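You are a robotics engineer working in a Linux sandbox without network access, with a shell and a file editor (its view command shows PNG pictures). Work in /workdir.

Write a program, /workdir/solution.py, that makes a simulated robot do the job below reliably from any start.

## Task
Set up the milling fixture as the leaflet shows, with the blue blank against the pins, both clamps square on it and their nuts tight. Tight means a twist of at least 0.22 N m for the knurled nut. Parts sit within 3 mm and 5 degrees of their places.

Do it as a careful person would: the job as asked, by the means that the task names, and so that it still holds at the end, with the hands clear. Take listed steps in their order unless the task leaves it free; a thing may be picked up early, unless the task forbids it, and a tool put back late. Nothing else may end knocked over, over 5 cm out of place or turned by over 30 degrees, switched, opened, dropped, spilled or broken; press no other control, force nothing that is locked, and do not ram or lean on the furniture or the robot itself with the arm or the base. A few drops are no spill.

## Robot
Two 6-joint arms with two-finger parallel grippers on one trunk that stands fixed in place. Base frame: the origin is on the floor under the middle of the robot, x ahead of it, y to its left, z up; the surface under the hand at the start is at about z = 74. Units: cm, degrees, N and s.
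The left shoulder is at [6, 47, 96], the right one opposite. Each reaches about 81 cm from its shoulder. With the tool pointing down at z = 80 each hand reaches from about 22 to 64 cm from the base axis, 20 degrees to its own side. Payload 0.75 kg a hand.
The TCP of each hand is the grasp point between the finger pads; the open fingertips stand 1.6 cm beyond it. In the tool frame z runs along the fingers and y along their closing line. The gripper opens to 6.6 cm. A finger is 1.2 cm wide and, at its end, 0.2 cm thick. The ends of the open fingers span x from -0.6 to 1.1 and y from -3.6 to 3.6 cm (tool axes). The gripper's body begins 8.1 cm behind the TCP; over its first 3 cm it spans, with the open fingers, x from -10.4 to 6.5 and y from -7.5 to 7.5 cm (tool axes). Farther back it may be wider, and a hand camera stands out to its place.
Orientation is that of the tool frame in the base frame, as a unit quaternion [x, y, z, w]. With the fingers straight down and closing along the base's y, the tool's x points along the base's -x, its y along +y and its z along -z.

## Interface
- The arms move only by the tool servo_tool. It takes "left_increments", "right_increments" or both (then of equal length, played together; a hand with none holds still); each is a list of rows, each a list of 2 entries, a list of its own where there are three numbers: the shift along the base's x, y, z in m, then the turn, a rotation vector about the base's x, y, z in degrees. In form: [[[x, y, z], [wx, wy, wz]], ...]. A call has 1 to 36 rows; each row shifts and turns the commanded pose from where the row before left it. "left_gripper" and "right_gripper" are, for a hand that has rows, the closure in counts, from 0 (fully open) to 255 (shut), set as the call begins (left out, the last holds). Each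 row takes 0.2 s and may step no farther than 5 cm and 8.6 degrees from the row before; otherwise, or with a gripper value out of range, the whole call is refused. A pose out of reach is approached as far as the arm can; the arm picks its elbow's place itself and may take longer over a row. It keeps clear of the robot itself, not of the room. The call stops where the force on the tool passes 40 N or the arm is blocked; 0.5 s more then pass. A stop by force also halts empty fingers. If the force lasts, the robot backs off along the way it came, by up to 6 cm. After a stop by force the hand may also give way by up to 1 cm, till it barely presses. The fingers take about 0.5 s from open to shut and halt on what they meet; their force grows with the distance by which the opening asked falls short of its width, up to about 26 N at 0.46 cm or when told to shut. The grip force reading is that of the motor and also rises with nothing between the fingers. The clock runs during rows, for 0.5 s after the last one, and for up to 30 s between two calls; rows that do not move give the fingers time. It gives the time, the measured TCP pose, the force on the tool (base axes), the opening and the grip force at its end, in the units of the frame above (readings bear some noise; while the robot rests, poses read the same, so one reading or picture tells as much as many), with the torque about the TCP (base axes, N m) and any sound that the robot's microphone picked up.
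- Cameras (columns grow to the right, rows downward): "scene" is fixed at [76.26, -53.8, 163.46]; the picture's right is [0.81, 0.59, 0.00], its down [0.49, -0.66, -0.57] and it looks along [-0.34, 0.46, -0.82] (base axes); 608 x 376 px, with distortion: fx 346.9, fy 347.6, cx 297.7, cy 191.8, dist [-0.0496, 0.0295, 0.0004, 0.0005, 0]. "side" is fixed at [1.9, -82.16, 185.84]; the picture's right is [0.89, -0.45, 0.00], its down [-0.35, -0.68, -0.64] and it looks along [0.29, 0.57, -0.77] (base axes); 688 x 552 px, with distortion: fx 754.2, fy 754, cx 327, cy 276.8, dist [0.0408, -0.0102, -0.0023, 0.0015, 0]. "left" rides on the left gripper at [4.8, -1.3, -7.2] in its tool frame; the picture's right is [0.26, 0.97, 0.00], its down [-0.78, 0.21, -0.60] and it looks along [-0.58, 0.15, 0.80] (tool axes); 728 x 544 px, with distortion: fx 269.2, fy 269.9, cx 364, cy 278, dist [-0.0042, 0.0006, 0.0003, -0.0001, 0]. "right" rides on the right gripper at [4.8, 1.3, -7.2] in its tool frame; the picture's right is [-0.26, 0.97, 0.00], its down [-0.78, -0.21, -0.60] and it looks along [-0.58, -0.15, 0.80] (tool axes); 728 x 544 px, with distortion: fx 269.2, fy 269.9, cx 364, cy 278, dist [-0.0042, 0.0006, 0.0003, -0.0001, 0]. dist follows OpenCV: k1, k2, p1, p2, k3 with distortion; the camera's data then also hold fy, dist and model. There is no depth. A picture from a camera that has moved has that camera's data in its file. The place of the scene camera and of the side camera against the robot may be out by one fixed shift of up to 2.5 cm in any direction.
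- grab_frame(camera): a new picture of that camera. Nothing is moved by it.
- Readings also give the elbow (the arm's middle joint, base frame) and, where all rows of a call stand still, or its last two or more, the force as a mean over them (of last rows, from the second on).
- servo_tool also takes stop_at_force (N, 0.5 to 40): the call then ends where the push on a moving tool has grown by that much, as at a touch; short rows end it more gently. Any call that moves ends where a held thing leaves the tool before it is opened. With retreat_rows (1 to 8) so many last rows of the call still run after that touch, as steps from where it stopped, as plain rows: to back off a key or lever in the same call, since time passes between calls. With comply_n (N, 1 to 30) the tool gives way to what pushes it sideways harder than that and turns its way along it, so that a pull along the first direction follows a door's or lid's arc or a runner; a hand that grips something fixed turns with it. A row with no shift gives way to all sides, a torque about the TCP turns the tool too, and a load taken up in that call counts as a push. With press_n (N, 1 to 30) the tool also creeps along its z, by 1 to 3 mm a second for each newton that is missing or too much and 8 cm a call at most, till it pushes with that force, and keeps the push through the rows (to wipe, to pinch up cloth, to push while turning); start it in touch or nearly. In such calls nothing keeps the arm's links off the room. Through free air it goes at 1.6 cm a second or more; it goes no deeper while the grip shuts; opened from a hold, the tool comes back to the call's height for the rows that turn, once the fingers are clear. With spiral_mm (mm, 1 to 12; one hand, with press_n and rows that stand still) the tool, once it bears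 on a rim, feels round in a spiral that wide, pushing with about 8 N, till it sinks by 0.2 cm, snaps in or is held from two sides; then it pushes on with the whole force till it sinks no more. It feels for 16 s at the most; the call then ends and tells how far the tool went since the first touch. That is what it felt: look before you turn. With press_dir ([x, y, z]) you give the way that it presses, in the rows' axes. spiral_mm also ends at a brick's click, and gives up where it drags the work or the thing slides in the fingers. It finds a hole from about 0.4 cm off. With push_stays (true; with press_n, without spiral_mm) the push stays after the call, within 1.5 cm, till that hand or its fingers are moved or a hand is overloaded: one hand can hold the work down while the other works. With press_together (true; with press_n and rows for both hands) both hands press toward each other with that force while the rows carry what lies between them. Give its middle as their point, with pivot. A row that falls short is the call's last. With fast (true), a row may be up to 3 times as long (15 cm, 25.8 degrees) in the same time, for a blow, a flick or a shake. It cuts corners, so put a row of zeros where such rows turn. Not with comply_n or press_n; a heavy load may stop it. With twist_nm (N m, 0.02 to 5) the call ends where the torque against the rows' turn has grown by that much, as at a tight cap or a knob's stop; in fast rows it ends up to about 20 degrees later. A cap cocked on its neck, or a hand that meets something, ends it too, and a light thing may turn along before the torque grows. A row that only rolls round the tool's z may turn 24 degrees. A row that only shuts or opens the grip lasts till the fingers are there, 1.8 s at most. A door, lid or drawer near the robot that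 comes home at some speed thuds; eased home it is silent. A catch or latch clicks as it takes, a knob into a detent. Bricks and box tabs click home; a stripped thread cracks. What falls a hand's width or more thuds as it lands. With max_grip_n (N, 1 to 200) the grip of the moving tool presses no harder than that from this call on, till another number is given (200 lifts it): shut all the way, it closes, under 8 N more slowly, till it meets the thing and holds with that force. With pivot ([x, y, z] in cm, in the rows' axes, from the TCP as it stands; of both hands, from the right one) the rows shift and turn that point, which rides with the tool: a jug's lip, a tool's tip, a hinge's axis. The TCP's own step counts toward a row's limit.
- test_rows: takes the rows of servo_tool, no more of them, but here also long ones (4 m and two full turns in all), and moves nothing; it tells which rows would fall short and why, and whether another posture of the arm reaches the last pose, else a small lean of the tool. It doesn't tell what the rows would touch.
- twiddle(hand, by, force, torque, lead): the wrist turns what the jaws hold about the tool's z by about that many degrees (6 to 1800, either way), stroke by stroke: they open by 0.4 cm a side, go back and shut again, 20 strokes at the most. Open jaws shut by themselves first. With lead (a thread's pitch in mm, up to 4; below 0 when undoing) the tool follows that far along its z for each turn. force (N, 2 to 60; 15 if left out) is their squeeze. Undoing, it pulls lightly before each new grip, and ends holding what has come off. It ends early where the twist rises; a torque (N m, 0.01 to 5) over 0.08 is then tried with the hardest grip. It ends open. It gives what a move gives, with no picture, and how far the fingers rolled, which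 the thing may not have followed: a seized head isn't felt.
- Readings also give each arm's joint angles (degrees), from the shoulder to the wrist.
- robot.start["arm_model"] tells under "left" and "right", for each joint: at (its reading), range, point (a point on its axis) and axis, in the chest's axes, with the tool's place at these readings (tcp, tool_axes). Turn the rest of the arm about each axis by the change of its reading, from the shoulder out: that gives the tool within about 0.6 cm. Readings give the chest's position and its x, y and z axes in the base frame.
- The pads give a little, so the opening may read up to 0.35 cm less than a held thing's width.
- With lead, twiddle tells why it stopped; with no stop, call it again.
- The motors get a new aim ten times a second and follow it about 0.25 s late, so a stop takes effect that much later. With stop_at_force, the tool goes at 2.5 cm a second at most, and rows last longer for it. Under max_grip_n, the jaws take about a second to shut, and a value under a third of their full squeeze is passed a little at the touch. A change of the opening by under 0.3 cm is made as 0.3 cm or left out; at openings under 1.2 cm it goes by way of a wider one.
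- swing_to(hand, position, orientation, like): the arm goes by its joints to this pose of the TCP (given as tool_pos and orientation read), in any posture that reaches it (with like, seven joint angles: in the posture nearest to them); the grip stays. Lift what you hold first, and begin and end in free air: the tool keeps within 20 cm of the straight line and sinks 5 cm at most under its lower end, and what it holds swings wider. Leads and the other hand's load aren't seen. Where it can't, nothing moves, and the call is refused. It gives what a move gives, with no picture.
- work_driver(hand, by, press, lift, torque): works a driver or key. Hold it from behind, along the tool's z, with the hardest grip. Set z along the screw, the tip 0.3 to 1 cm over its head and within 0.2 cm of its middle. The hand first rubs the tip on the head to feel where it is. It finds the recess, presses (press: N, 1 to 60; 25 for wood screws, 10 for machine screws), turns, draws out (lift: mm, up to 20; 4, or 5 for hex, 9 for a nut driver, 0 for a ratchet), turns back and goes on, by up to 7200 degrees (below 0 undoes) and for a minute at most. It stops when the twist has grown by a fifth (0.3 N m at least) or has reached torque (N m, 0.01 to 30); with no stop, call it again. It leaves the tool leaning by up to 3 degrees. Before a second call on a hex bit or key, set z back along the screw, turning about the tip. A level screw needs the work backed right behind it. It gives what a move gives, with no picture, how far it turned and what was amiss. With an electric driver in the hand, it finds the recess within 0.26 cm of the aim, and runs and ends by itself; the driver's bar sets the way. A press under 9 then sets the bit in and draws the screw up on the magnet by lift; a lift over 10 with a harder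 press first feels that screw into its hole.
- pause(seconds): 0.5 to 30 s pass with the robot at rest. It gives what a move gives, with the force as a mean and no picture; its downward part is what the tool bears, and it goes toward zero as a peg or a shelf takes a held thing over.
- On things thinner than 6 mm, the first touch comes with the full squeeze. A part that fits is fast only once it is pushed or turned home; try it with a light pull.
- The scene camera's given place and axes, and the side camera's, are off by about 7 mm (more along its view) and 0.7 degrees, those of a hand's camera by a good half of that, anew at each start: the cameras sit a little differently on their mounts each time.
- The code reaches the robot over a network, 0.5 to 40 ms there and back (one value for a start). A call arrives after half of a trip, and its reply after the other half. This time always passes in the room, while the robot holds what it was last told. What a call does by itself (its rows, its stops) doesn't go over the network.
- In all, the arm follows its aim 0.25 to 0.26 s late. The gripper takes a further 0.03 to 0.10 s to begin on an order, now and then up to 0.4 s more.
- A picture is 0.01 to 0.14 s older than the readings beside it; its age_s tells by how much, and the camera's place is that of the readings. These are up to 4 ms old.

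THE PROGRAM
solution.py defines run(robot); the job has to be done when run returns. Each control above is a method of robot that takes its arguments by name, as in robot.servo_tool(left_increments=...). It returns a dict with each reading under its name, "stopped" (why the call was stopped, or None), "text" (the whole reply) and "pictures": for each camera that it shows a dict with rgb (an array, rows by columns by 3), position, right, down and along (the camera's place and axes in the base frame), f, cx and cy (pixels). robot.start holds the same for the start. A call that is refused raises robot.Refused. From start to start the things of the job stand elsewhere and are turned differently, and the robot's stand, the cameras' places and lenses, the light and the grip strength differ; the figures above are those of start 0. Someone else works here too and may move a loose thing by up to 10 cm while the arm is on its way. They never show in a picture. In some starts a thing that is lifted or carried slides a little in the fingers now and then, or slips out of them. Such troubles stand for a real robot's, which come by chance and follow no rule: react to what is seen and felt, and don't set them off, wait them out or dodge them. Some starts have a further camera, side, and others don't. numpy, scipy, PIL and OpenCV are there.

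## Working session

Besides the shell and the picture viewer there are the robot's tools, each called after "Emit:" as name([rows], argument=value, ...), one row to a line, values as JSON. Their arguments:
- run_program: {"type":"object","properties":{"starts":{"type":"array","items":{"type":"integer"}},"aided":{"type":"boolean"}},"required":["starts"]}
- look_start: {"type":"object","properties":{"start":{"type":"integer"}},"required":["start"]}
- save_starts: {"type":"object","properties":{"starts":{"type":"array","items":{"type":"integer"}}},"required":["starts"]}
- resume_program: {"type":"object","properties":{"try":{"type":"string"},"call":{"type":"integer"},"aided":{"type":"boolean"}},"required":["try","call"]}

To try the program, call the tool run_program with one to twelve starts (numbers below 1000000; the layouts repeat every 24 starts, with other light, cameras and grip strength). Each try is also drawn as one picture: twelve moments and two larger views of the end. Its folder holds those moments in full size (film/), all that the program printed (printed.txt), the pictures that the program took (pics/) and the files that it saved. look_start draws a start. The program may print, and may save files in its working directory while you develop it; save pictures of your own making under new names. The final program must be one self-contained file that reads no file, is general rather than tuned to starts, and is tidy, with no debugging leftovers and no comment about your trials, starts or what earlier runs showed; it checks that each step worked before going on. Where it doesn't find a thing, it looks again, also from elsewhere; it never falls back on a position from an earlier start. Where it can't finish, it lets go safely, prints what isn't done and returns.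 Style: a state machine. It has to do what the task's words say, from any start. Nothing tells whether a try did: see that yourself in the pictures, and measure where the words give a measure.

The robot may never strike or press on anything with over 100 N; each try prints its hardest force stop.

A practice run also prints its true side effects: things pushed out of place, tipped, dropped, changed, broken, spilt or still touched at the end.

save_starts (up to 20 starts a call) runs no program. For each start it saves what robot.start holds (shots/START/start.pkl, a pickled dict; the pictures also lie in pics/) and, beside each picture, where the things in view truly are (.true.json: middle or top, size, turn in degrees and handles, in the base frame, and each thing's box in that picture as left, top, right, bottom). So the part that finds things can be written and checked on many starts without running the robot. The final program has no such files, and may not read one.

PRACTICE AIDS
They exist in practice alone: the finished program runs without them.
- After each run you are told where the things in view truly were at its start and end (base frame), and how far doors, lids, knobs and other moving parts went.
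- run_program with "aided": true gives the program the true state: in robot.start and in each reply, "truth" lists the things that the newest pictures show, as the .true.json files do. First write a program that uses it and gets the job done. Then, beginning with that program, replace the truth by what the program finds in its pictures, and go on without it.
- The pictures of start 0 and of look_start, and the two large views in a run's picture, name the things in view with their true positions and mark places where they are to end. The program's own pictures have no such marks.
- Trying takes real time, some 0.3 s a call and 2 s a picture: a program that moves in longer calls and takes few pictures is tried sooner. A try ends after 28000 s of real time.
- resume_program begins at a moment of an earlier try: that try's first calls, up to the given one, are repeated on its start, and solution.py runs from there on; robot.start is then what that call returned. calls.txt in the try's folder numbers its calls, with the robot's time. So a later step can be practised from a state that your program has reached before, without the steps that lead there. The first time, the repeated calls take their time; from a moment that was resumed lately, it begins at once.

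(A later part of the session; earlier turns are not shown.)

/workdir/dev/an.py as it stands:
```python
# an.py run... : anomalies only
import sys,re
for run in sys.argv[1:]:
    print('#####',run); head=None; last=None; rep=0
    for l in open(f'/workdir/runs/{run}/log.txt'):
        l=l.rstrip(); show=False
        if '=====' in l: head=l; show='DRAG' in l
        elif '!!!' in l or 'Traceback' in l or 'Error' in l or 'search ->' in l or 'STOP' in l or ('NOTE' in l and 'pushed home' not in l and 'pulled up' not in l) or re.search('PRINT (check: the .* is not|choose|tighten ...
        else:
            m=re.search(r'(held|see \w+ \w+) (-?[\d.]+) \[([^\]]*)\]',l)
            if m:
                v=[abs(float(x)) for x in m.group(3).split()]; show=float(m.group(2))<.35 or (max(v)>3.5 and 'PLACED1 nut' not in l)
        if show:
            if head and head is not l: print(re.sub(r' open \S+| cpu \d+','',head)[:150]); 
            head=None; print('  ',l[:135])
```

Emit:
run_program(starts=[92,93,94,95,96,97,98,99,100,101,102,103])

```text
start 92: the program ran to its end; ended at 1265 s after 723 calls; force stops 0; side effects: none; picture: runs/047_start92/film.png
truly, at the start (base frame, cm): rest button middle [48.1, 11.2, 74.7], turned -75.0 degrees; rest button middle [32.0, 26.8, 75.3], turned -164.0 degrees; rest button middle [61.6, -17.3, 75.3], turned 88.0 degrees; locating pin middle [49.3, 27.3, 75.8], turned 9.0 degrees; locating pin middle [38.2, 11.5, 76.6], turned -75.0 degrees; locating pin middle [28.8, 4.5, 74.7], turned 106.0 degrees; heel post middle [53.4, -10.0, 75.9], turned 102.0 degrees; heel post middle [28.1, -14.8, 75.9], turned 119.0 degrees; blued blank middle [65.2, -41.9, 74.6], turned -123.0 degrees; strap clamp middle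 [59.2, -25.8, 74.6], turned 146.0 degrees; thick washer middle [28.2, -38.2, 75.9], turned -107.0 degrees; strap clamp middle [41.0, -37.4, 74.6], turned -71.0 degrees; thick washer middle [26.5, -43.9, 75.9], turned -107.0 degrees; knurled nut middle [50.3, -52.0, 74.8], turned -87.0 degrees; knurled nut middle [42.2, -43.9, 74.8], turned 9.0 degrees; pin stand middle [38.2, 11.5, 75.1], turned -75.0 degrees
truly, at the end (base frame, cm): rest button middle [39.0, -19.0, 76.3], turned -62.0 degrees; rest button middle [39.0, -11.0, 76.3], turned 134.0 degrees; rest button middle [37.0, -15.0, 76.3], turned -164.0 degrees; locating pin middle [35.0, -9.0, 76.8], turned -45.0 degrees; locating pin middle [37.0, -7.0, 76.8], turned -60.0 degrees; locating pin middle [35.0, -21.0, 76.8], turned -15.0 degrees; heel post middle [45.0, -11.0, 76.9], turned 56.0 degrees; heel post middle [45.0, -19.0, 76.9], turned 119.0 degrees; blued blank middle [37.6, -15.2, 78.2], turned -90.0 degrees; strap clamp middle [42.3, -11.0, 79.4], turned -90.0 degrees; thick washer middle [41.0, -11.1, 80.2], turned -109.0 degrees; strap clamp middle [42.1, -19.1, 79.4], turned -89.0 degrees; thick washer middle [41.0, -19.1, 80.2], turned -61.0 degrees; knurled nut middle [41.0, -19.0, 81.2], turned -65.0 degrees; knurled nut middle [41.0, -11.0, 81.2], turned 14.0 degrees; washer board middle [27.3, -41.0, 75.0], turned -108.0 degrees

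start 93: the program ran to its end; ended at 1234 s after 724 calls; force stops 0; side effects: none; picture: runs/047_start93/film.png
truly, at the start (base frame, cm): rest button middle [30.5, 12.6, 75.3], turned 33.0 degrees; rest button middle [47.0, 48.5, 75.3], turned 118.0 degrees; rest button middle [58.9, 16.7, 75.3], turned -30.0 degrees; locating pin middle [34.3, 24.9, 75.8], turned -78.0 degrees; locating pin middle [28.5, 27.7, 75.8], turned -32.0 degrees; locating pin middle [53.9, 25.6, 75.8], turned 54.0 degrees; heel post middle [65.4, 25.3, 75.9], turned 43.0 degrees; heel post middle [61.0, 3.9, 75.9], turned 175.0 degrees; blued blank middle [67.1, -20.6, 74.6], turned 173.0 degrees; strap clamp middle [54.0, -9.7, 74.6], turned -19.0 degrees; thick washer middle [35.1, -15.8, 75.9], turned -115.0 degrees; strap clamp middle [45.6, -12.3, 74.6], turned 66.0 degrees; thick washer middle [32.5, -21.2, 75.9], turned -115.0 degrees; knurled nut middle [44.8, -22.7, 74.8], turned 82.0 degrees; knurled nut middle [38.0, -29.2, 74.8], turned 165.0 degrees; washer board middle [33.8, -18.5, 75.0], turned -115.0 degrees
truly, at the end (base frame, cm): rest button middle [44.0, 14.0, 76.3], turned 20.0 degrees; rest button middle [42.0, 10.0, 76.3], turned 27.0 degrees; rest button middle [44.0, 6.0, 76.3], turned 103.0 degrees; locating pin middle [42.0, 18.0, 76.8], turned 178.0 degrees; locating pin middle [40.0, 16.0, 76.8], turned 85.0 degrees; locating pin middle [40.0, 4.0, 76.8], turned 20.0 degrees; heel post middle [50.0, 6.0, 76.9], turned 56.0 degrees; heel post middle [50.0, 14.0, 76.9], turned 131.0 degrees; blued blank middle [42.6, 9.8, 78.2], turned -90.0 degrees; strap clamp middle [47.2, 13.9, 79.4], turned -90.0 degrees; thick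 washer middle [46.0, 14.0, 80.2], turned -72.0 degrees; strap clamp middle [47.1, 6.0, 79.4], turned -90.0 degrees; thick washer middle [46.0, 5.9, 80.2], turned -177.0 degrees; knurled nut middle [46.0, 14.0, 81.2], turned 4.0 degrees; knurled nut middle [46.0, 6.0, 81.2], turned 96.0 degrees; pin stand middle [44.0, 37.0, 75.1], turned -90.0 degrees

start 94: the program ran to its end; ended at 1053 s after 697 calls; force stops 0; side effects: none; picture: runs/047_start94/film.png
truly, at the start (base frame, cm): rest button middle [39.4, 2.0, 74.7], turned -86.0 degrees; rest button middle [37.6, 7.2, 75.3], turned 176.0 degrees; rest button middle [36.1, 20.4, 75.3], turned -157.0 degrees; locating pin middle [60.2, 24.7, 75.8], turned 47.0 degrees; locating pin middle [59.1, 16.0, 75.8], turned -155.0 degrees; locating pin middle [43.2, 17.1, 75.8], turned 17.0 degrees; heel post middle [52.0, 15.6, 75.9], turned -139.0 degrees; heel post middle [40.0, 14.6, 75.9], turned -1.0 degrees; blued blank middle [66.5, -28.8, 74.6], turned -88.0 degrees; strap clamp middle [51.8, -16.4, 74.6], turned 83.0 degrees; thick washer middle [39.5, -15.3, 75.9], turned -117.0 degrees; strap clamp middle [63.4, -16.0, 74.6], turned -103.0 degrees; thick washer middle [36.7, -20.7, 75.9], turned -117.0 degrees; knurled nut middle [56.8, -44.1, 74.8], turned 134.0 degrees; knurled nut middle [51.5, -22.9, 74.8], turned -171.0 degrees; washer board middle [38.1, -18.0, 75.0], turned -117.0 degrees
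truly, at the end (base frame, cm): rest button middle [49.0, -4.0, 76.3], turned 135.0 degrees; rest button middle [49.0, 4.0, 76.3], turned -166.0 degrees; rest button middle [47.0, 0.0, 76.3], turned -114.0 degrees; locating pin middle [45.0, -6.0, 76.8], turned 45.0 degrees; locating pin middle [45.0, 6.0, 76.8], turned -109.0 degrees; locating pin middle [47.0, 8.0, 76.8], turned 31.0 degrees; heel post middle [55.0, 4.0, 76.9], turned -133.0 degrees; heel post middle [55.0, -4.0, 76.9], turned 13.0 degrees; blued blank middle [47.6, -0.3, 78.2], turned -90.0 degrees; strap clamp middle [52.2, 3.9, 79.4], turned -89.0 degrees; thick washer middle [51.0, 4.0, 80.2], turned -161.0 degrees; strap clamp middle [52.1, -4.0, 79.4], turned -89.0 degrees; thick washer middle [51.0, -4.1, 80.2], turned -176.0 degrees; knurled nut middle [51.0, -4.0, 81.2], turned 142.0 degrees; knurled nut middle [51.0, 4.0, 81.2], turned -164.0 degrees; pin stand middle [49.0, 27.0, 75.1], turned -90.0 degrees

start 95: the program ran to its end; ended at 1456 s after 936 calls; force stops 0; side effects: none; picture: runs/047_start95/film.png
truly, at the start (base frame, cm): rest button middle [42.7, 36.2, 75.3], turned 44.0 degrees; rest button middle [43.0, 13.1, 75.3], turned -77.0 degrees; rest button middle [39.7, 25.6, 75.3], turned -116.0 degrees; locating pin middle [56.8, 40.7, 76.6], turned -98.0 degrees; locating pin middle [56.1, 36.3, 76.6], turned -98.0 degrees; locating pin middle [42.4, 19.0, 75.8], turned -135.0 degrees; heel post middle [68.9, 19.9, 75.9], turned 68.0 degrees; heel post middle [68.9, 14.5, 75.9], turned 104.0 degrees; blued blank middle [73.7, -23.6, 74.6], turned -81.0 degrees; strap clamp middle [60.7, -12.0, 74.6], turned 121.0 degrees; thick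 washer middle [49.2, -21.8, 75.9], turned -96.0 degrees; strap clamp middle [45.3, -12.5, 74.6], turned -94.0 degrees; thick washer middle [48.5, -27.8, 75.9], turned -96.0 degrees; knurled nut middle [39.9, -34.6, 74.8], turned 119.0 degrees; knurled nut middle [57.7, -22.7, 74.8], turned 120.0 degrees; washer board middle [48.9, -24.8, 75.0], turned -96.0 degrees
truly, at the end (base frame, cm): rest button middle [54.0, 1.0, 76.3], turned 29.0 degrees; rest button middle [54.0, 9.0, 76.3], turned -72.0 degrees; rest button middle [52.0, 5.0, 76.3], turned -175.0 degrees; locating pin middle [50.0, -1.0, 76.8], turned -165.0 degrees; locating pin middle [50.0, 11.0, 76.8], turned -45.0 degrees; locating pin middle [52.0, 13.0, 76.8], turned 175.0 degrees; heel post middle [60.0, 1.0, 76.9], turned 118.0 degrees; heel post middle [60.0, 9.0, 76.9], turned 58.0 degrees; blued blank middle [52.6, 4.8, 78.2], turned -90.0 degrees; strap clamp middle [57.1, 8.9, 79.4], turned -90.0 degrees; thick washer middle [55.9, 9.0, 80.2], turned -30.0 degrees; strap clamp middle [57.1, 0.9, 79.4], turned -90.0 degrees; thick washer middle [56.0, 0.9, 80.2], turned -22.0 degrees; knurled nut middle [56.0, 1.0, 81.2], turned 25.0 degrees; knurled nut middle [56.0, 9.0, 81.2], turned 113.0 degrees; pin stand middle [56.1, 36.3, 75.1], turned -98.0 degrees

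start 96: the program ran to its end; ended at 936 s after 557 calls; force stops 0; side effects: none; picture: runs/047_start96/film.png
truly, at the start (base frame, cm): rest button middle [33.8, 24.9, 75.3], turned 109.0 degrees; rest button middle [44.2, 5.4, 75.3], turned -99.0 degrees; rest button middle [30.9, -4.8, 75.3], turned -134.0 degrees; locating pin middle [48.7, 27.2, 75.8], turned 154.0 degrees; locating pin middle [30.6, 9.5, 75.8], turned 146.0 degrees; locating pin middle [33.1, 14.4, 75.8], turned 162.0 degrees; heel post middle [56.3, -9.9, 75.9], turned 8.0 degrees; heel post middle [31.3, 1.6, 75.9], turned 142.0 degrees; blued blank middle [68.9, -28.2, 74.6], turned 173.0 degrees; strap clamp middle [55.8, -29.5, 74.6], turned 166.0 degrees; thick washer middle [29.6, -23.8, 75.9], turned -94.0 degrees; strap clamp middle [47.1, -34.1, 74.6], turned 88.0 degrees; thick washer middle [29.2, -29.8, 75.9], turned -94.0 degrees; knurled nut middle [37.1, -31.9, 74.8], turned -145.0 degrees; knurled nut middle [47.6, -48.0, 74.8], turned -4.0 degrees; pin stand middle [44.0, 17.0, 75.1], turned -90.0 degrees
truly, at the end (base frame, cm): rest button middle [44.0, -14.0, 76.3], turned 19.0 degrees; rest button middle [44.0, -6.0, 76.3], turned -144.0 degrees; rest button middle [42.0, -10.0, 76.3], turned -120.0 degrees; locating pin middle [40.0, -16.0, 76.8], turned 45.0 degrees; locating pin middle [42.0, -2.0, 76.8], turned 134.0 degrees; locating pin middle [40.0, -4.0, 76.8], turned 55.0 degrees; heel post middle [50.0, -6.0, 76.9], turned -18.0 degrees; heel post middle [50.0, -14.0, 76.9], turned 79.0 degrees; blued blank middle [42.6, -10.2, 78.2], turned -90.0 degrees; strap clamp middle [47.2, -6.0, 79.4], turned -90.0 degrees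; thick washer middle [46.0, -6.1, 80.2], turned 177.0 degrees; strap clamp middle [47.2, -14.1, 79.4], turned -89.0 degrees; thick washer middle [46.0, -14.1, 80.2], turned -123.0 degrees; knurled nut middle [46.0, -6.0, 81.2], turned 163.0 degrees; knurled nut middle [46.0, -14.0, 81.2], turned -14.0 degrees; washer board middle [29.3, -26.9, 75.0], turned -93.0 degrees

start 97: the program ran to its end; ended at 1159 s after 747 calls; force stops 0; side effects: none; picture: runs/047_start97/film.png
truly, at the start (base frame, cm): rest button middle [47.6, 15.6, 75.3], turned -57.0 degrees; rest button middle [43.9, 4.2, 75.3], turned -64.0 degrees; rest button middle [43.9, -3.4, 75.3], turned 7.0 degrees; locating pin middle [43.9, 35.9, 75.8], turned 137.0 degrees; locating pin middle [40.6, 17.8, 75.8], turned 178.0 degrees; locating pin middle [52.4, 16.6, 75.8], turned 46.0 degrees; heel post middle [65.0, 26.0, 75.9], turned -45.0 degrees; heel post middle [68.1, 13.8, 75.9], turned 102.0 degrees; blued blank middle [70.3, -40.3, 74.6], turned 76.0 degrees; strap clamp middle [54.8, -16.2, 74.6], turned 75.0 degrees; thick washer middle [44.9, -24.1, 75.9], turned -86.0 degrees; strap clamp middle [59.1, -30.9, 74.6], turned -13.0 degrees; thick washer middle [45.3, -30.1, 75.9], turned -86.0 degrees; knurled nut middle [45.2, -42.2, 74.8], turned 112.0 degrees; knurled nut middle [51.7, -33.0, 74.8], turned -16.0 degrees; washer board middle [45.1, -27.1, 75.0], turned -86.0 degrees
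truly, at the end (base frame, cm): rest button middle [54.0, -4.0, 76.3], turned -87.0 degrees; rest button middle [54.0, 4.0, 76.3], turned -37.0 degrees; rest button middle [52.0, 0.0, 76.3], turned 7.0 degrees; locating pin middle [50.0, -6.0, 76.8], turned 45.0 degrees; locating pin middle [50.0, 6.0, 76.8], turned -165.0 degrees; locating pin middle [52.0, 8.0, 76.8], turned 30.0 degrees; heel post middle [60.0, -4.0, 76.9], turned -19.0 degrees; heel post middle [60.0, 4.0, 76.9], turned 38.0 degrees; blued blank middle [52.6, -0.4, 78.2], turned 90.0 degrees; strap clamp middle [57.2, 4.0, 79.4], turned -89.0 degrees; thick washer middle [55.9, 3.9, 80.2], turned 31.0 degrees; strap clamp middle [57.0, -4.1, 79.4], turned -89.0 degrees; thick washer middle [56.0, -4.1, 80.2], turned 20.0 degrees; knurled nut middle [56.0, -4.0, 81.2], turned 33.0 degrees; knurled nut middle [56.0, 4.0, 81.2], turned -113.0 degrees; washer board middle [45.1, -27.1, 75.0], turned -86.0 degrees

start 98: the program ran to its end; ended at 1028 s after 611 calls; force stops 0; side effects: none; picture: runs/047_start98/film.png
truly, at the start (base frame, cm): rest button middle [51.8, 26.4, 75.3], turned 14.0 degrees; rest button middle [33.8, 17.1, 75.3], turned -41.0 degrees; rest button middle [32.7, 52.6, 75.3], turned 5.0 degrees; locating pin middle [30.2, 37.1, 75.8], turned -133.0 degrees; locating pin middle [29.5, 16.1, 75.8], turned 169.0 degrees; locating pin middle [28.7, 23.1, 75.8], turned 28.0 degrees; heel post middle [56.6, 20.8, 75.9], turned 119.0 degrees; heel post middle [26.9, 26.9, 75.9], turned -66.0 degrees; blued blank middle [62.0, -2.3, 74.6], turned -97.0 degrees; strap clamp middle [46.7, -8.7, 74.6], turned 19.0 degrees; thick washer middle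 [30.6, -15.8, 75.9], turned -56.0 degrees; strap clamp middle [54.6, -19.6, 74.6], turned -9.0 degrees; thick washer middle [33.9, -20.8, 75.9], turned -56.0 degrees; knurled nut middle [43.9, -31.4, 74.8], turned -166.0 degrees; knurled nut middle [60.5, -24.0, 74.8], turned -79.0 degrees; washer board middle [32.3, -18.3, 75.0], turned -56.0 degrees
truly, at the end (base frame, cm): rest button middle [42.0, 10.0, 76.3], turned -1.0 degrees; rest button middle [44.0, 14.0, 76.3], turned 16.0 degrees; locating pin middle [40.0, 4.0, 76.8], turned -105.0 degrees; locating pin middle [42.0, 18.1, 76.9], turned -135.0 degrees; locating pin middle [40.0, 16.0, 76.8], turned 145.0 degrees; heel post middle [50.0, 14.0, 76.9], turned 150.0 degrees; heel post middle [50.0, 6.0, 76.9], turned -103.0 degrees; blued blank middle [42.7, 10.0, 78.2], turned -91.0 degrees; strap clamp middle [47.1, 14.1, 79.4], turned -91.0 degrees; thick washer middle [46.1, 14.1, 80.2], turned 16.0 degrees; strap clamp middle [47.2, 5.9, 79.4], turned -90.0 degrees; thick washer middle [46.0, 6.0, 80.2], turned -86.0 degrees; knurled nut middle [46.0, 6.0, 81.2], turned 129.0 degrees; knurled nut middle [46.0, 14.0, 81.2], turned -120.0 degrees; pin stand middle [44.0, 37.0, 75.1], turned -90.0 degrees; washer board middle [32.3, -18.3, 75.0], turned -56.0 degrees

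start 99: the program ran to its end; ended at 1107 s after 673 calls; force stops 0; side effects: none; picture: runs/047_start99/film.png
truly, at the start (base frame, cm): rest button middle [54.5, 31.4, 75.3], turned -118.0 degrees; rest button middle [28.9, 3.8, 75.3], turned -70.0 degrees; rest button middle [32.6, 12.1, 75.3], turned 59.0 degrees; locating pin middle [53.6, 44.8, 75.8], turned 129.0 degrees; locating pin middle [41.5, 38.0, 76.6], turned -105.0 degrees; locating pin middle [29.9, 37.1, 74.7], turned -106.0 degrees; heel post middle [31.6, 23.8, 75.9], turned -135.0 degrees; heel post middle [56.0, 21.1, 75.9], turned -37.0 degrees; blued blank middle [59.9, -21.4, 74.6], turned -162.0 degrees; strap clamp middle [50.9, -7.6, 74.6], turned -86.0 degrees; thick washer middle [35.5, -17.6, 75.9], turned -104.0 degrees; strap clamp middle [45.0, -14.1, 74.6], turned -111.0 degrees; thick washer middle [34.1, -23.5, 75.9], turned -104.0 degrees; knurled nut middle [46.2, -24.9, 74.8], turned 75.0 degrees; knurled nut middle [42.6, -34.6, 74.8], turned -151.0 degrees; washer board middle [34.8, -20.5, 75.0], turned -104.0 degrees
truly, at the end (base frame, cm): rest button middle [44.0, 14.0, 76.3], turned 42.0 degrees; locating pin middle [40.0, 16.0, 76.8], turned 111.0 degrees; locating pin middle [42.0, 18.0, 76.8], turned -165.0 degrees; locating pin middle [40.0, 4.0, 76.8], turned 121.0 degrees; heel post middle [50.0, 6.0, 76.9], turned -151.0 degrees; heel post middle [50.0, 14.0, 76.9], turned -9.0 degrees; blued blank middle [42.6, 9.8, 78.2], turned -90.0 degrees; strap clamp middle [47.1, 14.0, 79.4], turned -90.0 degrees; thick washer middle [46.0, 13.9, 80.2], turned -135.0 degrees; strap clamp middle [47.1, 6.0, 79.4], turned -89.0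 degrees; thick washer middle [46.0, 5.9, 80.2], turned -149.0 degrees; knurled nut middle [46.0, 14.0, 81.2], turned -22.0 degrees; knurled nut middle [46.0, 6.0, 81.2], turned 147.0 degrees; pin stand middle [41.5, 38.0, 75.1], turned -105.0 degrees; washer board middle [34.8, -20.5, 75.0], turned -104.0 degrees

start 100: the program ran to its end; ended at 1475 s after 899 calls; force stops 0; side effects: none; picture: runs/047_start100/film.png
truly, at the start (base frame, cm): rest button middle [42.7, 40.0, 75.3], turned -101.0 degrees; rest button middle [64.8, 27.5, 75.3], turned 104.0 degrees; rest button middle [38.6, 36.8, 75.3], turned 110.0 degrees; locating pin middle [38.7, 28.8, 74.7], turned 84.0 degrees; locating pin middle [41.9, 16.0, 75.8], turned 126.0 degrees; locating pin middle [57.2, 17.2, 75.8], turned -119.0 degrees; heel post middle [33.9, 29.8, 75.9], turned -85.0 degrees; heel post middle [38.5, -0.6, 75.9], turned 49.0 degrees; blued blank middle [64.0, -19.1, 74.6], turned 74.0 degrees; strap clamp middle [44.7, -16.9, 74.6], turned 72.0 degrees; thick washer middle [38.5, -26.5, 75.9], turned -120.0 degrees; strap clamp middle [54.3, -25.9, 74.6], turned -179.0 degrees; thick washer middle [35.6, -31.8, 75.9], turned -120.0 degrees; knurled nut middle [45.9, -35.9, 74.8], turned -150.0 degrees; knurled nut middle [56.4, -37.3, 74.8], turned -152.0 degrees; washer board middle [37.0, -29.1, 75.0], turned -120.0 degrees
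truly, at the end (base frame, cm): rest button middle [49.0, -4.0, 76.3], turned -174.0 degrees; rest button middle [49.0, 4.0, 76.3], turned 88.0 degrees; rest button middle [47.0, 0.0, 76.3], turned 5.0 degrees; locating pin middle [45.0, -6.0, 76.8], turned -45.0 degrees; locating pin middle [47.0, 8.0, 76.8], turned 165.0 degrees; locating pin middle [45.0, 6.0, 76.8], turned -75.0 degrees; heel post middle [55.0, -4.0, 76.9], turned -87.0 degrees; heel post middle [55.0, 4.0, 76.9], turned 139.0 degrees; blued blank middle [47.6, -0.2, 78.2], turned 90.0 degrees; strap clamp middle [52.2, 3.9, 79.4], turned -89.0 degrees; thick washer middle [51.0, 4.0, 80.2], turned 150.0 degrees; strap clamp middle [52.1, -4.0, 79.4], turned -89.0 degrees; thick washer middle [51.0, -4.1, 80.2], turned -179.0 degrees; knurled nut middle [51.0, 4.0, 81.2], turned 122.0 degrees; knurled nut middle [51.0, -4.0, 81.2], turned -176.0 degrees; washer board middle [37.1, -29.1, 75.0], turned -120.0 degrees

start 101: the program ran to its end; ended at 993 s after 596 calls; force stops 0; side effects: none; picture: runs/047_start101/film.png
truly, at the start (base frame, cm): rest button middle [63.6, 18.3, 75.3], turned -66.0 degrees; rest button middle [59.9, 18.8, 75.3], turned 62.0 degrees; rest button middle [55.3, 33.1, 75.3], turned -153.0 degrees; locating pin middle [56.0, 29.3, 75.8], turned -157.0 degrees; locating pin middle [44.0, 37.0, 76.6], turned -90.0 degrees; locating pin middle [30.1, 23.0, 75.8], turned -179.0 degrees; heel post middle [54.2, 23.1, 75.9], turned 124.0 degrees; heel post middle [32.6, 36.5, 75.9], turned -76.0 degrees; blued blank middle [61.1, -14.7, 74.6], turned 119.0 degrees; strap clamp middle [44.7, -7.5, 74.6], turned 79.0 degrees; thick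 washer middle [34.7, -15.6, 75.9], turned -104.0 degrees; strap clamp middle [44.1, -16.9, 74.6], turned -109.0 degrees; thick washer middle [33.2, -21.4, 75.9], turned -104.0 degrees; knurled nut middle [47.7, -31.8, 74.8], turned -80.0 degrees; knurled nut middle [45.5, -23.2, 74.8], turned -119.0 degrees; washer board middle [33.9, -18.5, 75.0], turned -104.0 degrees
truly, at the end (base frame, cm): rest button middle [42.0, 10.0, 76.3], turned -41.0 degrees; rest button middle [44.0, 14.0, 76.3], turned 77.0 degrees; rest button middle [44.0, 6.0, 76.3], turned -136.0 degrees; locating pin middle [40.0, 16.0, 76.8], turned -132.0 degrees; locating pin middle [40.0, 4.0, 76.8], turned -180.0 degrees; locating pin middle [42.0, 18.0, 76.8], turned -135.0 degrees; heel post middle [50.0, 14.0, 76.9], turned 95.0 degrees; heel post middle [50.0, 6.0, 76.9], turned -137.0 degrees; blued blank middle [42.6, 9.8, 78.2], turned 90.0 degrees; strap clamp middle [47.1, 13.9, 79.4], turned -90.0 degrees; thick washer middle [46.0, 14.0, 80.2], turned -29.0 degrees; strap clamp middle [47.1, 6.0, 79.4], turned -88.0 degrees; thick washer middle [46.0, 5.9, 80.2], turned 152.0 degrees; knurled nut middle [46.0, 6.0, 81.2], turned -130.0 degrees; knurled nut middle [46.0, 14.0, 81.2], turned -20.0 degrees; pin stand middle [44.0, 37.0, 75.1], turned -90.0 degrees

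start 102: the program ran to its end; ended at 1047 s after 619 calls; force stops 0; side effects: none; picture: runs/047_start102/film.png
truly, at the start (base frame, cm): rest button middle [42.0, -2.0, 76.3], turned -127.0 degrees; rest button middle [33.4, 16.3, 75.3], turned 149.0 degrees; rest button middle [56.6, -16.9, 74.7], turned -101.0 degrees; locating pin middle [45.0, 29.2, 75.8], turned -171.0 degrees; locating pin middle [29.5, 16.7, 75.8], turned -23.0 degrees; locating pin middle [39.3, 7.0, 75.8], turned 169.0 degrees; heel post middle [58.2, -3.2, 75.9], turned -11.0 degrees; heel post middle [53.2, 6.9, 75.9], turned -71.0 degrees; blued blank middle [68.0, -28.0, 74.6], turned -7.0 degrees; strap clamp middle [49.0, -28.7, 74.6], turned 153.0 degrees; thick washer middle [38.3, -35.2, 75.9], turned -103.0 degrees; strap clamp middle [47.3, -41.0, 74.6], turned 45.0 degrees; thick washer middle [37.0, -41.1, 75.9], turned -103.0 degrees; knurled nut middle [36.8, -50.4, 74.8], turned -121.0 degrees; knurled nut middle [63.3, -48.9, 74.8], turned 72.0 degrees; pin stand middle [44.0, 17.0, 75.1], turned -90.0 degrees
truly, at the end (base frame, cm): rest button middle [44.0, -6.0, 76.3], turned -139.0 degrees; rest button middle [42.0, -10.0, 76.3], turned -165.0 degrees; rest button middle [44.0, -14.0, 76.3], turned -106.0 degrees; locating pin middle [40.0, -16.0, 76.8], turned 75.0 degrees; locating pin middle [40.0, -4.0, 76.8], turned -142.0 degrees; locating pin middle [42.0, -2.0, 76.8], turned 135.0 degrees; heel post middle [50.0, -6.0, 76.9], turned 45.0 degrees; heel post middle [50.0, -14.0, 76.9], turned -9.0 degrees; blued blank middle [42.6, -10.2, 78.2], turned 90.0 degrees; strap clamp middle [47.1, -6.0, 79.4], turned -90.0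 degrees; thick washer middle [46.0, -6.1, 80.2], turned -13.0 degrees; strap clamp middle [47.0, -14.1, 79.4], turned -89.0 degrees; thick washer middle [46.0, -14.1, 80.2], turned -72.0 degrees; knurled nut middle [46.0, -6.0, 81.2], turned -60.0 degrees; knurled nut middle [46.0, -14.0, 81.2], turned 72.0 degrees; washer board middle [37.6, -38.1, 75.0], turned -103.0 degrees

start 103: the program ran to its end; ended at 1191 s after 777 calls; force stops 0; side effects: none; picture: runs/047_start103/film.png
truly, at the start (base frame, cm): rest button middle [34.2, 1.3, 75.3], turned 64.0 degrees; rest button middle [37.6, 38.1, 75.3], turned -153.0 degrees; rest button middle [35.1, 25.9, 75.3], turned 141.0 degrees; locating pin middle [37.5, 29.9, 75.8], turned -72.0 degrees; locating pin middle [33.7, 18.9, 75.8], turned 48.0 degrees; locating pin middle [33.2, 7.3, 75.8], turned 144.0 degrees; heel post middle [35.4, 33.3, 75.9], turned 55.0 degrees; heel post middle [64.7, 14.9, 75.9], turned 84.0 degrees; blued blank middle [70.4, -31.3, 74.6], turned -20.0 degrees; strap clamp middle [57.2, -17.9, 74.6], turned 31.0 degrees; thick washer middle [39.8, -23.1, 75.9], turned -98.0 degrees; strap clamp middle [39.1, -13.6, 74.6], turned -122.0 degrees; thick washer middle [39.0, -29.0, 75.9], turned -98.0 degrees; knurled nut middle [49.9, -42.1, 74.8], turned 52.0 degrees; knurled nut middle [57.3, -26.8, 74.8], turned -63.0 degrees; pin stand middle [49.0, 27.0, 75.1], turned -90.0 degrees
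truly, at the end (base frame, cm): rest button middle [49.0, 4.0, 76.3], turned 101.0 degrees; rest button middle [49.0, -4.0, 76.3], turned -94.0 degrees; rest button middle [47.0, 0.0, 76.3], turned 68.0 degrees; locating pin middle [45.0, -6.0, 76.8], turned -165.0 degrees; locating pin middle [45.0, 6.0, 76.8], turned 165.0 degrees; locating pin middle [47.0, 8.0, 76.8], turned -165.0 degrees; heel post middle [55.0, -4.0, 76.9], turned -63.0 degrees; heel post middle [55.0, 4.0, 76.9], turned 100.0 degrees; blued blank middle [47.6, -0.1, 78.2], turned 90.0 degrees; strap clamp middle [52.1, -4.0, 79.4], turned -89.0 degrees; thick washer middle [51.0, 4.0, 80.2], turned -14.0 degrees; strap clamp middle [52.1, 3.9, 79.4], turned -90.0 degrees; thick washer middle [51.0, -4.0, 80.2], turned -37.0 degrees; knurled nut middle [51.0, -4.0, 81.2], turned -3.0 degrees; knurled nut middle [51.0, 4.0, 81.2], turned -131.0 degrees; washer board middle [39.4, -26.1, 75.0], turned -98.0 degrees
```

```bash
cd /workdir; python3 dev/an.py $(cd runs; ls -d 047_*) | cut -c1-190; grep -H "pulled up" runs/047_*/log.txt | awk '{printf "%s ",$6}'; cat runs/047_*/printed.txt | head; for r in 97 98; do echo "## $r"; grep -E "blank|pushed" runs/047_start$r/log.txt | grep -v survey| cut -c1-160; done
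```

```text
##### 047_start100
[144 204] ===== 5 pin [38.69 29.4  74.68] left cost 8.9 pick [38.43 29.43 75.72] h-6 l0 drop [33.76  8.9  75.63] h22 l0 RELAY
   [157 226]  see CHECK pin 0.57 [ 2.2 -4.7  0.2] -0.6 trim [0. 0. 0.]
[157 226] ===== 5 pin [34.22  8.55 74.61] right cost 1.8 pick [33.1   8.1  75.87] h22 l40 drop [44.29 -5.24 78.3 ] h-179 l-50 
   [170 251] !!! TROUBLE place the pin has turned in the fingers
   [199 305] !!! TROUBLE place the pin did not go in
   [244 407] !!! TROUBLE place the pin did not go in
   [288 510] !!! TROUBLE place the pin did not go in
   [294 520]  NOTE set down [34.13 -1.14 81.47] h59 l-1
   [335 570] search -> CHOOSE [50.48  0.84 76.29] [('pin', 34.4, -1.1, 74.3)]
[335 570] ===== 5 pin [34.43 -1.1  74.31] right cost 8.9 pick [34.27 -1.3  75.35] h52 l0 drop [36.5  -3.76 75.63] h90 l0 RELAY
   [344 590]  held 0.53 [ 2.1  0.2 -3.9] [ 0.  -1.2 -0.1] trim [0. 0. 0.] w 1.25
   [350 597]  see CHECK pin 0.31 [ 0.2 -1.3 -0.2] 1.2 trim [0. 0. 0.]
##### 047_start101
   [203 277] ===== DRAG blank [ 61.17 -13.79  74.54] right 1.7 [ 64.37 -19.12  76.96] h26 l25 [-7.71 -4.64  0.  ]
   [216 306] search -> CHOOSE [44.8  10.81 76.34] [('blank', 56.4, -18.1, 74.3)]
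##### 047_start102
[258 416] ===== 9 clamp [ 49.12 -28.37  74.54] right cost 0.5 pick [ 48.95 -28.71  75.88] h-117 l10 drop [47.54 -5.7  80.69] h0 l10 
   [281 454] !!! TROUBLE check the clamp does not sit in its place
##### 047_start103
[279 412] ===== 9 clamp [ 39.2  -13.62  74.56] left cost 3.2 pick [ 37.62 -12.65  75.95] h-31 l45 drop [50.33  4.14 80.78] h0 l45 
   [302 449] !!! TROUBLE check the clamp does not sit in its place
   [321 470] ===== DRAG clamp [ 57.36 -17.77  74.64] right 0.6 [ 57.63 -17.38  77.01] h30 l15 [-2.61 -1.48  0.  ]
   [334 495] search -> CHOOSE [50.    0.13 76.39] [('clamp', 55.2, -19.2, 74.5)]
[385 590] ===== 13 nut [ 57.47 -26.64  74.84] right cost 0.6 pick [ 57.14 -26.55  76.28] h-15 l35 drop [50.74  3.9  83.19] h45 l35 
   [390 599] !!! TROUBLE pick stopped in row 4 (right hand): the held thing left the tool; the commanded pose is now the measured one
   [399 611] search -> CHOOSE [50.    0.13 76.39] [('nut', 50.2, -42.0, 74.8), ('nut', 57.5, -26.5, 74.7)]
##### 047_start92
[64 82] ===== 0 button [ 61.67 -17.21  75.43] right cost 1.3 pick [ 61.71 -17.19  77.37] h30 l18 drop [ 39.1  -10.84  78.71] h30 l18 
   [66 100]  see PICK button 0.00 [1.2 1.4 1.5] 0.0 trim [0. 0. 0.]
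   [72 108] search -> CHOOSE [ 40.06 -14.86  76.46] [('button', 32.3, 27.0, 75.3), ('button', 48.4, 11.3, 74.7), ('button', 55.3, -14.2, 7
[101 163] ===== 1 button [26.67 -8.5  74.69] left cost 3.8 pick [27.21 -7.21 75.95] h-113 l40 drop [ 36.17 -13.96  78.17] h135 l-50 
   [113 187]  held 0.59 [-11.1   0.    1.5] [ 0.   0.4 -0. ] trim [ 1.2 -1.6  1.5] w 1.25 [0.37, 0.37, 0.3, 0.3, 0.32, 0.39, 0.59, 0.54, 0
   [116 191]  held 0.60 [-5.6 -0.3  4.4] [ 0.1 -0.5  0.2] trim [ 1.1 -1.7  1.4] w 1.25
   [127 213] PRINT check: the button is not where it was put
   [174 274]  NOTE on top plate [array([ 36.11, -13.56,  77.26]), array([ 36.7 , -14.46,  76.99]), array([ 39.47, -18.76,  77.02])] cpu 34
   [174 274] search -> CHOOSE [ 40.06 -14.86  76.46] [('button', 48.4, 11.3, 74.8), ('button', 36.1, -13.6, 77.3)]
[214 372] ===== 2 button [41.61  1.37 74.68] right cost 6.0 pick [40.2   1.38 75.94] h-0 l40 drop [ 37.96 -18.22  78.17] h150 l-50 
   [223 396] !!! TROUBLE place the button has turned in the fingers
   [237 426] !!! TROUBLE place the button has turned in the fingers
[574 995] ===== 14 nut [ 50.3  -51.86  74.92] right cost 0.0 pick [ 50.68 -51.86  76.12] h-0 l0 drop [ 41.32 -18.59  83.01] h45 l0 
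   [579 1004] !!! TROUBLE pick stopped in row 4 (right hand): the held thing left the tool; the commanded pose is now the measured one
   [588 1016] search -> CHOOSE [ 40.06 -14.86  76.46] [('nut', 50.2, -51.8, 74.9)]
##### 047_start93
[82 121] ===== 1 button [58.97 17.27 75.4 ] left cost 1.1 pick [59.   17.25 77.35] h-30 l18 drop [42.16 10.42 78.72] h-29 l18 
   [84 125]  see PICK button 0.02 [ 2.9 -1.1  0. ] 0.0 trim [0. 0. 0.]
   [90 133] search -> CHOOSE [45.13 10.48 76.46] [('button', 46.6, 48.9, 75.5), ('button', 62.5, 26.5, 74.8)]
[108 158] ===== 2 button [62.47 26.52 74.78] left cost 15.4 pick [62.58 26.54 75.88] h-21 l15 drop [31.8   5.94 75.66] h-68 l-15 RELAY
   [114 171]  took NOTE rough [-2.  -0.2 -0.1] w 2.51
   [117 177]  held 0.00 [0. 0. 0.] [0. 0. 0.] trim [0. 0. 0.] w 2.51 []
[123 183] ===== 2 button [31.43  6.31 74.83] right cost 2.4 pick [30.13  5.78 76.09] h22 l40 drop [42.96  6.12 78.17] h-164 l-50 
   [131 199] !!! TROUBLE place stopped in row 5 (right hand): the held thing left the tool; the commanded pose is now the measured one
   [141 216] search -> CHOOSE [45.13 10.48 76.46] [('button', 34.7, 6.6, 74.8)]
[141 216] ===== 2 button [34.68  6.58 74.84] left cost 12.6 pick [34.68  5.36 75.88] h-90 l0 drop [32.87  3.53 75.8 ] h-158 l0 RELAY
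   [155 238]  see CHECK button 0.58 [ 0.6 -4.  -0.1] -0.4 trim [0. 0. 0.]
[325 526] ===== 8 blank [29.09 14.23 74.62] left cost 0.6 pick [29.09 13.85 75.82] h-90 l0 drop [42.74  9.87 79.46] h-89 l0 
   [333 544]  held 0.93 [ 0.2 -0.   4.6] [0.  0.2 0. ] trim [-0.4  0.2 -0.3] w 3.76
##### 047_start94
   [203 294] ===== DRAG blank [ 66.63 -29.35  74.59] right 1.16 [ 66.75 -29.31  77.01] h16 l25 [-5.76 -1.68  0.  ]
   [215 317] search -> CHOOSE [50.34 -0.37 76.4 ] [('blank', 61.0, -30.9, 74.5)]
##### 047_start95
[102 146] ===== 2 button [42.94 36.1  75.3 ] left cost 1.7 pick [42.78 35.95 77.29] h45 l30 drop [53.88  1.01 78.68] h-30 l30 
   [124 182] !!! TROUBLE place a pose is out of the left arm's reach
[141 206] ===== 2 button [50.1   6.91 76.34] left cost 5.6 pick [50.1   8.14 77.87] h90 l-45 drop [52.89  1.22 78.22] h165 l-45 
   [150 232]  held 0.61 [3.  0.  9.2] [  0.  -33.4   0. ] trim [-0.2 -0.1 -0.1] w 1.26 [0.0, 0.0, 0.0, 0.0, 0.61, 0.59, 0.0, 0.0, 0.0, 0.0
   [150 232] !!! TROUBLE place the button has turned in the fingers
   [153 235]  held 0.00 [-0. -0.  0.] [0. 0. 0.] trim [-0.3 -0.2  0. ] w 1.26 [0.0, 0.0, 0.0, 0.0, 0.0, 0.0, 0.28, 0.0, 0.0, 0.0, 0.0]
   [153 235] !!! TROUBLE recover the button is not seen between the fingers
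   [156 237]  held 0.00 [-0. -0.  0.] [0. 0. 0.] trim [-0.3 -0.4 -0.2] w 1.26 [-0.1, 0.0, 0.0, 0.0, 0.0, 0.0, 0.0, 0.0, 0.0, 0.0, 0.0]
   [156 237] !!! TROUBLE recover the button is not seen between the fingers
   [162 249]  NOTE set down [38.93 -0.87 80.06] h-55 l-0
   [169 263] search -> CHOOSE [55.09  4.89 76.38] [('button', 38.7, -0.7, 74.7)]
[211 328] ===== 3 pin [42.56 18.89 75.86] left cost 0.2 pick [42.6  18.89 77.61] h-0 l18 drop [52.15 12.88 78.94] h-30 l18 
   [221 352]  held 0.45 [-0.4 -0.   4.7] [ -0. -12.   0.] trim [ 0.1  0.1 -0. ] w 1.26
   [221 352] !!! TROUBLE place the pin has turned in the fingers
   [234 366]  held 0.44 [ 2.4 -0.3  5.5] [ 0.3  8.1 -0.1] trim [-0.1 -0.  -0. ] w 1.26
   [332 519] ===== DRAG blank [ 73.74 -23.89  74.54] right 17.53 [ 74.26 -30.12  76.92] h14 l42 [-3.54 -4.84  0.  ]
   [344 545] search -> CHOOSE [55.09  4.89 76.38] [('blank', 71.2, -27.1, 74.5)]
   [344 545] ===== DRAG blank [ 71.16 -27.1   74.49] right 2.53 [ 71.1  -33.32  76.92] h12 l32 [-8.56  2.78  0.  ]
   [356 568] search -> CHOOSE [55.09  4.89 76.38] [('blank', 65.5, -24.9, 74.5)]
[356 568] ===== 8 blank [ 65.55 -24.89  74.5 ] right cost 5.9 pick [ 65.35 -25.25  75.95] h62 l35 drop [39.    3.59 76.02] h90 l35 RELAY
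   [361 579] !!! TROUBLE pick stopped in row 4 (right hand): the held thing left the tool; the commanded pose is now the measured one
   [370 591] search -> CHOOSE [55.09  4.89 76.38] [('blank', 66.1, -24.9, 74.5)]
[452 721] ===== 10 clamp [41.52 -3.53 74.53] left cost 3.4 pick [39.67 -3.53 75.92] h-0 l45 drop [55.43  0.89 80.77] h-0 l45 
   [475 760] !!! TROUBLE check the clamp does not sit in its place
##### 047_start96
##### 047_start97
   [234 340] ===== DRAG blank [ 70.18 -40.99  74.59] right 1.3 [ 68.75 -46.99  77.01] h0 l25 [-5.97 -0.56  0.  ]
   [246 364] search -> CHOOSE [55.31 -0.5  76.33] [('blank', 65.9, -41.5, 74.4)]
##### 047_start98
   [217 300] ===== DRAG blank [62.61 -2.34 74.65] right 2.62 [61.76 -8.55 77.08] h35 l32 [-5.99 -0.34  0.  ]
   [230 328] search -> CHOOSE [45.65 10.06 76.44] [('blank', 59.0, -3.4, 74.6)]
##### 047_start99
[141 202] ===== 5 pin [30.   36.66 74.49] left cost 9.4 pick [29.75 36.73 75.53] h-17 l0 drop [31.32  6.32 75.67] h45 l0 RELAY
   [143 208]  see PICK pin 0.54 [0.1 3.7 0.7] -0.1 trim [0. 0. 0.]
[217 324] ===== 8 blank [31.5   1.3  74.52] left cost 0.6 pick [31.5   0.92 75.72] h-90 l0 drop [42.72  9.29 79.33] h-90 l0 
   [225 341]  held 0.60 [26.6 -0.4 -0.5] [-0.1 -0.7 -0.1] trim [ 0.1  0.  -0.2] w 3.74
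   [240 362]  see PLACED1 blank 0.17 [ -1.2 -19.7   0. ] 1.7
   [246 372]  see PLACED3 blank 0.41 [2.  8.6 0. ] -12.5
   [246 372] !!! TROUBLE check the blank does not sit in its place
[248 374] ===== 8 blank [42.92 10.53 78.13] left cost 1.3 pick [42.92 10.52 79.54] h-103 l18 drop [42.72  9.66 79.54] h-90 l18 
   [250 377]  see PICK blank 0.67 [ 5.8 27.5  2.1] -0.3 trim [ 0.1 -0.1 -0.4]
[250 377] ===== 8 blank [43.5  13.28 78.34] left cost 3.5 pick [43.32 12.48 79.67] h77 l10 drop [42.72  8.86 79.46] h90 l10 
   [252 385]  see PICK blank 0.79 [ 2.8  6.2 -1. ] -0.5 trim [-0.4 -0.1  0.1]
[301 459] ===== 10 clamp [ 45.03 -14.19  74.57] right cost 4.3 pick [ 45.57 -14.41  75.77] h-21 l0 drop [32.08 -3.5  75.73] h-0 l0 RELAY
   [310 475] !!! TROUBLE place stopped in row 4 (right hand): the held thing left the tool; the commanded pose is now the measured one
   [319 487] search -> CHOOSE [45.12  9.86 76.33] [('clamp', 42.9, -15.1, 74.5)]
[331 506] ===== 10 clamp [31.46  1.4  74.46] left cost 0.1 pick [31.85  1.4  75.8 ] h-0 l10 drop [47.69  5.85 80.66] h-0 l10 
   [357 543] !!! TROUBLE check the clamp does not sit in its place
0.59 0.55 0.35 0.29 0.43 0.44 0.52 0.5 0.33 0.35 0.37 0.3 0.47 0.39 0.45 0.44 0.32 0.33 0.43 0.46 0.44 0.5 0.53 0.54 ## 97
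[234 340] ===== DRAG blank [ 70.18 -40.99  74.59] right 1.3 [ 68.75 -46.99  77.01] h0 l25 [-5.97 -0.56  0.  ]
[236 347]  see DRAG blank 0.76 [ 0.7  0.9 -1.1] 0.0 trim [0. 0. 0.]
[246 364] search -> CHOOSE [55.31 -0.5  76.33] [('blank', 65.9, -41.5, 74.4)]
[246 364] ===== 8 blank [ 65.9  -41.52  74.43] right cost 6.5 open 5.2/4.9 pick [ 66.21 -41.02  75.87] h58 l35 drop [52.91 -0.08 79.57] h89 l35  cpu 0
[248 370]  see PICK blank 0.94 [0.2 1.3 0.4] 0.0 trim [0. 0. 0.]
[260 386]  pushed [-1.2  1.1  0.7] [0.1 0.2 0.1] want [-3.    0.03 -1.  ] F [ 9.4  6.3 -1.6]
[261 388]  pushed [-1.4  3.4  0.9] [ 0.5  0.2 -0. ] want [-2.94  6.03 -2.  ] F [-5.1 -7.2  2.9]
[267 394]  see PLACED1 blank 0.89 [-1.1 -1.5  0. ] -0.1
[273 405]  see PLACED3 blank 0.82 [-1. -1.  0.] -0.0
[746 1154]  see PLACED3 blank 0.79 [-0.2 -1.7  0. ] 0.0
## 98
[217 300] ===== DRAG blank [62.61 -2.34 74.65] right 2.62 [61.76 -8.55 77.08] h35 l32 [-5.99 -0.34  0.  ]
[220 310]  see DRAG blank 0.71 [ 0.4  0.2 -1.4] -0.1 trim [0. 0. 0.]
[230 328] search -> CHOOSE [45.65 10.06 76.44] [('blank', 59.0, -3.4, 74.6)]
[230 328] ===== 8 blank [59.03 -3.42 74.59] right cost 6.8 open 5.2/5.2 pick [58.83 -3.91 76.01] h68 l40 drop [31.7  -1.49 76.06] h112 l40 RELAY cpu 1
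[232 333]  see PICK blank 0.95 [-0.2  0.2  0.2] 0.0 trim [0. 0. 0.]
[246 352]  see CHECK blank 0.91 [ 0.1  1.3 -0.8] 0.1 trim [0. 0. 0.]
[246 352] ===== 8 blank [31.51 -0.87 74.56] left cost 0.5 open 5.2/4.9 pick [31.66 -1.22 75.76] h-67 l0 drop [43.25  9.48 79.44] h-90 l0  cpu 0
[249 362]  see PICK blank 0.95 [ 0.9 -2.6  0.7] -0.1 trim [0. 0. 0.]
[258 375]  pushed [-0.5 -0.  -0.1] [-0.2 -0.1  0.2] want [-3.  0. -1.] F [ 9.5 -5.8 -2.2]
[259 377]  pushed [-0.7  1.1 -0.1] [ 0.3  0.1 -0.3] want [-3.  6. -2.] F [  7.6 -10.7  -2.6]
[265 384]  see PLACED1 blank 0.94 [-0.7  0.8  0. ] -0.3
[610 1024]  see PLACED3 blank 0.76 [0.9 1.4 0. ] -1.0
```

```bash
cd /workdir; grep -H "pulled up" runs/047_*/log.txt | cut -c6-110; grep -B12 "pulled up 0.29" runs/047_start101/log.txt | cut -c1-140;  grep -B12 "pulled up 0.3 " runs/047_*/log.txt | cut -c6-160
```

```text
047_start100/log.txt:[696 1168]  NOTE pulled up 0.59 [51.35  4.96 82.58] h-36 l25 arc 142.5
047_start100/log.txt:[888 1452]  NOTE pulled up 0.55 [51.47 -3.26 82.46] h50 l25 arc 127.5
047_start101/log.txt:[464 742]  NOTE pulled up 0.35 [45.98 14.67 82.3 ] h-33 l-0 arc 307.5
047_start101/log.txt:[586 977]  NOTE pulled up 0.29 [46.11  6.59 82.38] h-39 l-0 arc 307.5
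047_start102/log.txt:[478 791]  NOTE pulled up 0.43 [46.21 -5.38 82.51] h52 l0 arc 307.5
047_start102/log.txt:[609 1032]  NOTE pulled up 0.44 [ 46.2  -13.42  82.44] h47 l-0 arc 307.5
047_start103/log.txt:[575 887]  NOTE pulled up 0.52 [50.92  4.24 82.7 ] h-37 l25 arc 142.5
047_start103/log.txt:[766 1170]  NOTE pulled up 0.5 [50.86 -4.13 82.66] h50 l35 arc 142.5
047_start92/log.txt:[571 993]  NOTE pulled up 0.33 [ 41.34 -10.53  82.5 ] h53 l0 arc 307.5
047_start92/log.txt:[713 1250]  NOTE pulled up 0.35 [ 41.29 -18.62  82.52] h45 l-0 arc 307.5
047_start93/log.txt:[586 977]  NOTE pulled up 0.37 [46.43 14.28 82.52] h-33 l0 arc 307.5
047_start93/log.txt:[714 1219]  NOTE pulled up 0.3 [46.42  6.3  82.57] h-39 l-0 arc 307.5
047_start94/log.txt:[488 741]  NOTE pulled up 0.47 [51.19  3.81 82.96] h-37 l35 arc 142.5
047_start94/log.txt:[687 1037]  NOTE pulled up 0.39 [51.27 -4.46 82.58] h50 l30 arc 142.5
047_start95/log.txt:[702 1119]  NOTE pulled up 0.45 [56.04  8.97 82.56] h-31 l25 arc 127.5
047_start95/log.txt:[926 1440]  NOTE pulled up 0.44 [55.86  1.12 82.7 ] h-36 l35 arc 82.5
047_start96/log.txt:[412 676]  NOTE pulled up 0.32 [45.87 -5.72 82.32] h53 l-0 arc 307.5
047_start96/log.txt:[547 921]  NOTE pulled up 0.33 [ 45.93 -13.77  82.49] h46 l-0 arc 307.5
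047_start97/log.txt:[553 849]  NOTE pulled up 0.43 [56.08  3.73 82.77] h-35 l35 arc 97.5
047_start97/log.txt:[737 1142]  NOTE pulled up 0.46 [56.06 -4.78 82.57] h47 l40 arc 112.5
047_start98/log.txt:[475 773]  NOTE pulled up 0.44 [46.96 13.83 82.53] h-32 l0 arc 307.5
047_start98/log.txt:[601 1012]  NOTE pulled up 0.5 [46.82  5.86 82.31] h-38 l-0 arc 307.5
047_start99/log.txt:[531 850]  NOTE pulled up 0.53 [46.57 13.65 82.46] h-34 l0 arc 307.5
047_start99/log.txt:[663 1092]  NOTE pulled up 0.54 [46.45  5.62 82.43] h-40 l0 arc 307.5
[527 890]  see PLACED1 nut 0.73 [-0.1 -0.1  3.4] 0.0
[530 902]  turn left 105>-195 at -195 height 0.34 0.09 2.85 [-0.3 -0.2] 
[534 912]  see PLACED1 nut 0.71 [-0.1 -0.1  2.1] 0.0
[537 923]  turn left 105>-195 at -195 height 0.21 0.14 2.85 [ 0.4 -0.1] 
[540 930]  see PLACED1 nut 0.54 [-0.1 -0.   0.1] 0.0
[542 934]  turn left -0>-90 at -36 height 0.01 -0.26 2.85 [-1.  -0.1] stopped in row 6 (left hand): the torque grew by the amount 
[548 940]  short [0.06, 0.05, 0.05] 4.13 0.1
[556 947]  short [0.15, 0.08, 0.24] 2.85 20.9
[563 954]  short [0.11, 0.11, 0.29] 2.85 20.0
[570 962]  short [0.1, 0.25, 0.34] 2.85 19.6
[578 968]  short [0.06, 0.31, 0.28] 2.92 20.9
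[586 977]  short [0.19, 0.31, 0.17] 2.92 21.1
[586 977]  NOTE pulled up 0.29 [46.11  6.59 82.38] h-39 l-0 arc 307.5
047_start93/log.txt-[652 1129]  see PLACED1 nut 0.71 [-0.2  0.   3.4] 0.0
047_start93/log.txt-[656 1141]  turn left 105>-195 at -195 height 0.34 0.06 2.85 [ 1.4 -0.4] 
047_start93/log.txt-[660 1151]  see PLACED1 nut 0.68 [-0.1  0.1  2.7] 0.0
047_start93/log.txt-[663 1161]  turn left 105>-195 at -195 height 0.27 0.16 2.85 [-0.5 -0.4] 
047_start93/log.txt-[666 1168]  see PLACED1 nut 0.50 [-0.1 -0.1  0.4] 0.0
047_start93/log.txt-[669 1173]  turn left -0>-90 at -45 height 0.04 -0.19 2.85 [-1.5  0.2] stopped in row 7 (left hand): the torque grew by the amount 
047_start93/log.txt-[675 1179]  short [0.03, 0.02, 0.06] 4.14 0.0
047_start93/log.txt-[682 1186]  short [0.29, 0.31, 0.32] 2.91 22.2
047_start93/log.txt-[690 1194]  short [0.16, 0.34, 0.25] 2.93 22.3
047_start93/log.txt-[698 1202]  short [0.33, 0.28, 0.17] 2.93 22.1
047_start93/log.txt-[706 1210]  short [0.32, 0.2, 0.08] 2.91 21.7
047_start93/log.txt-[714 1219]  short [0.22, 0.05, 0.3] 2.87 21.0
047_start93/log.txt:[714 1219]  NOTE pulled up 0.3 [46.42  6.3  82.57] h-39 l-0 arc 307.5
```

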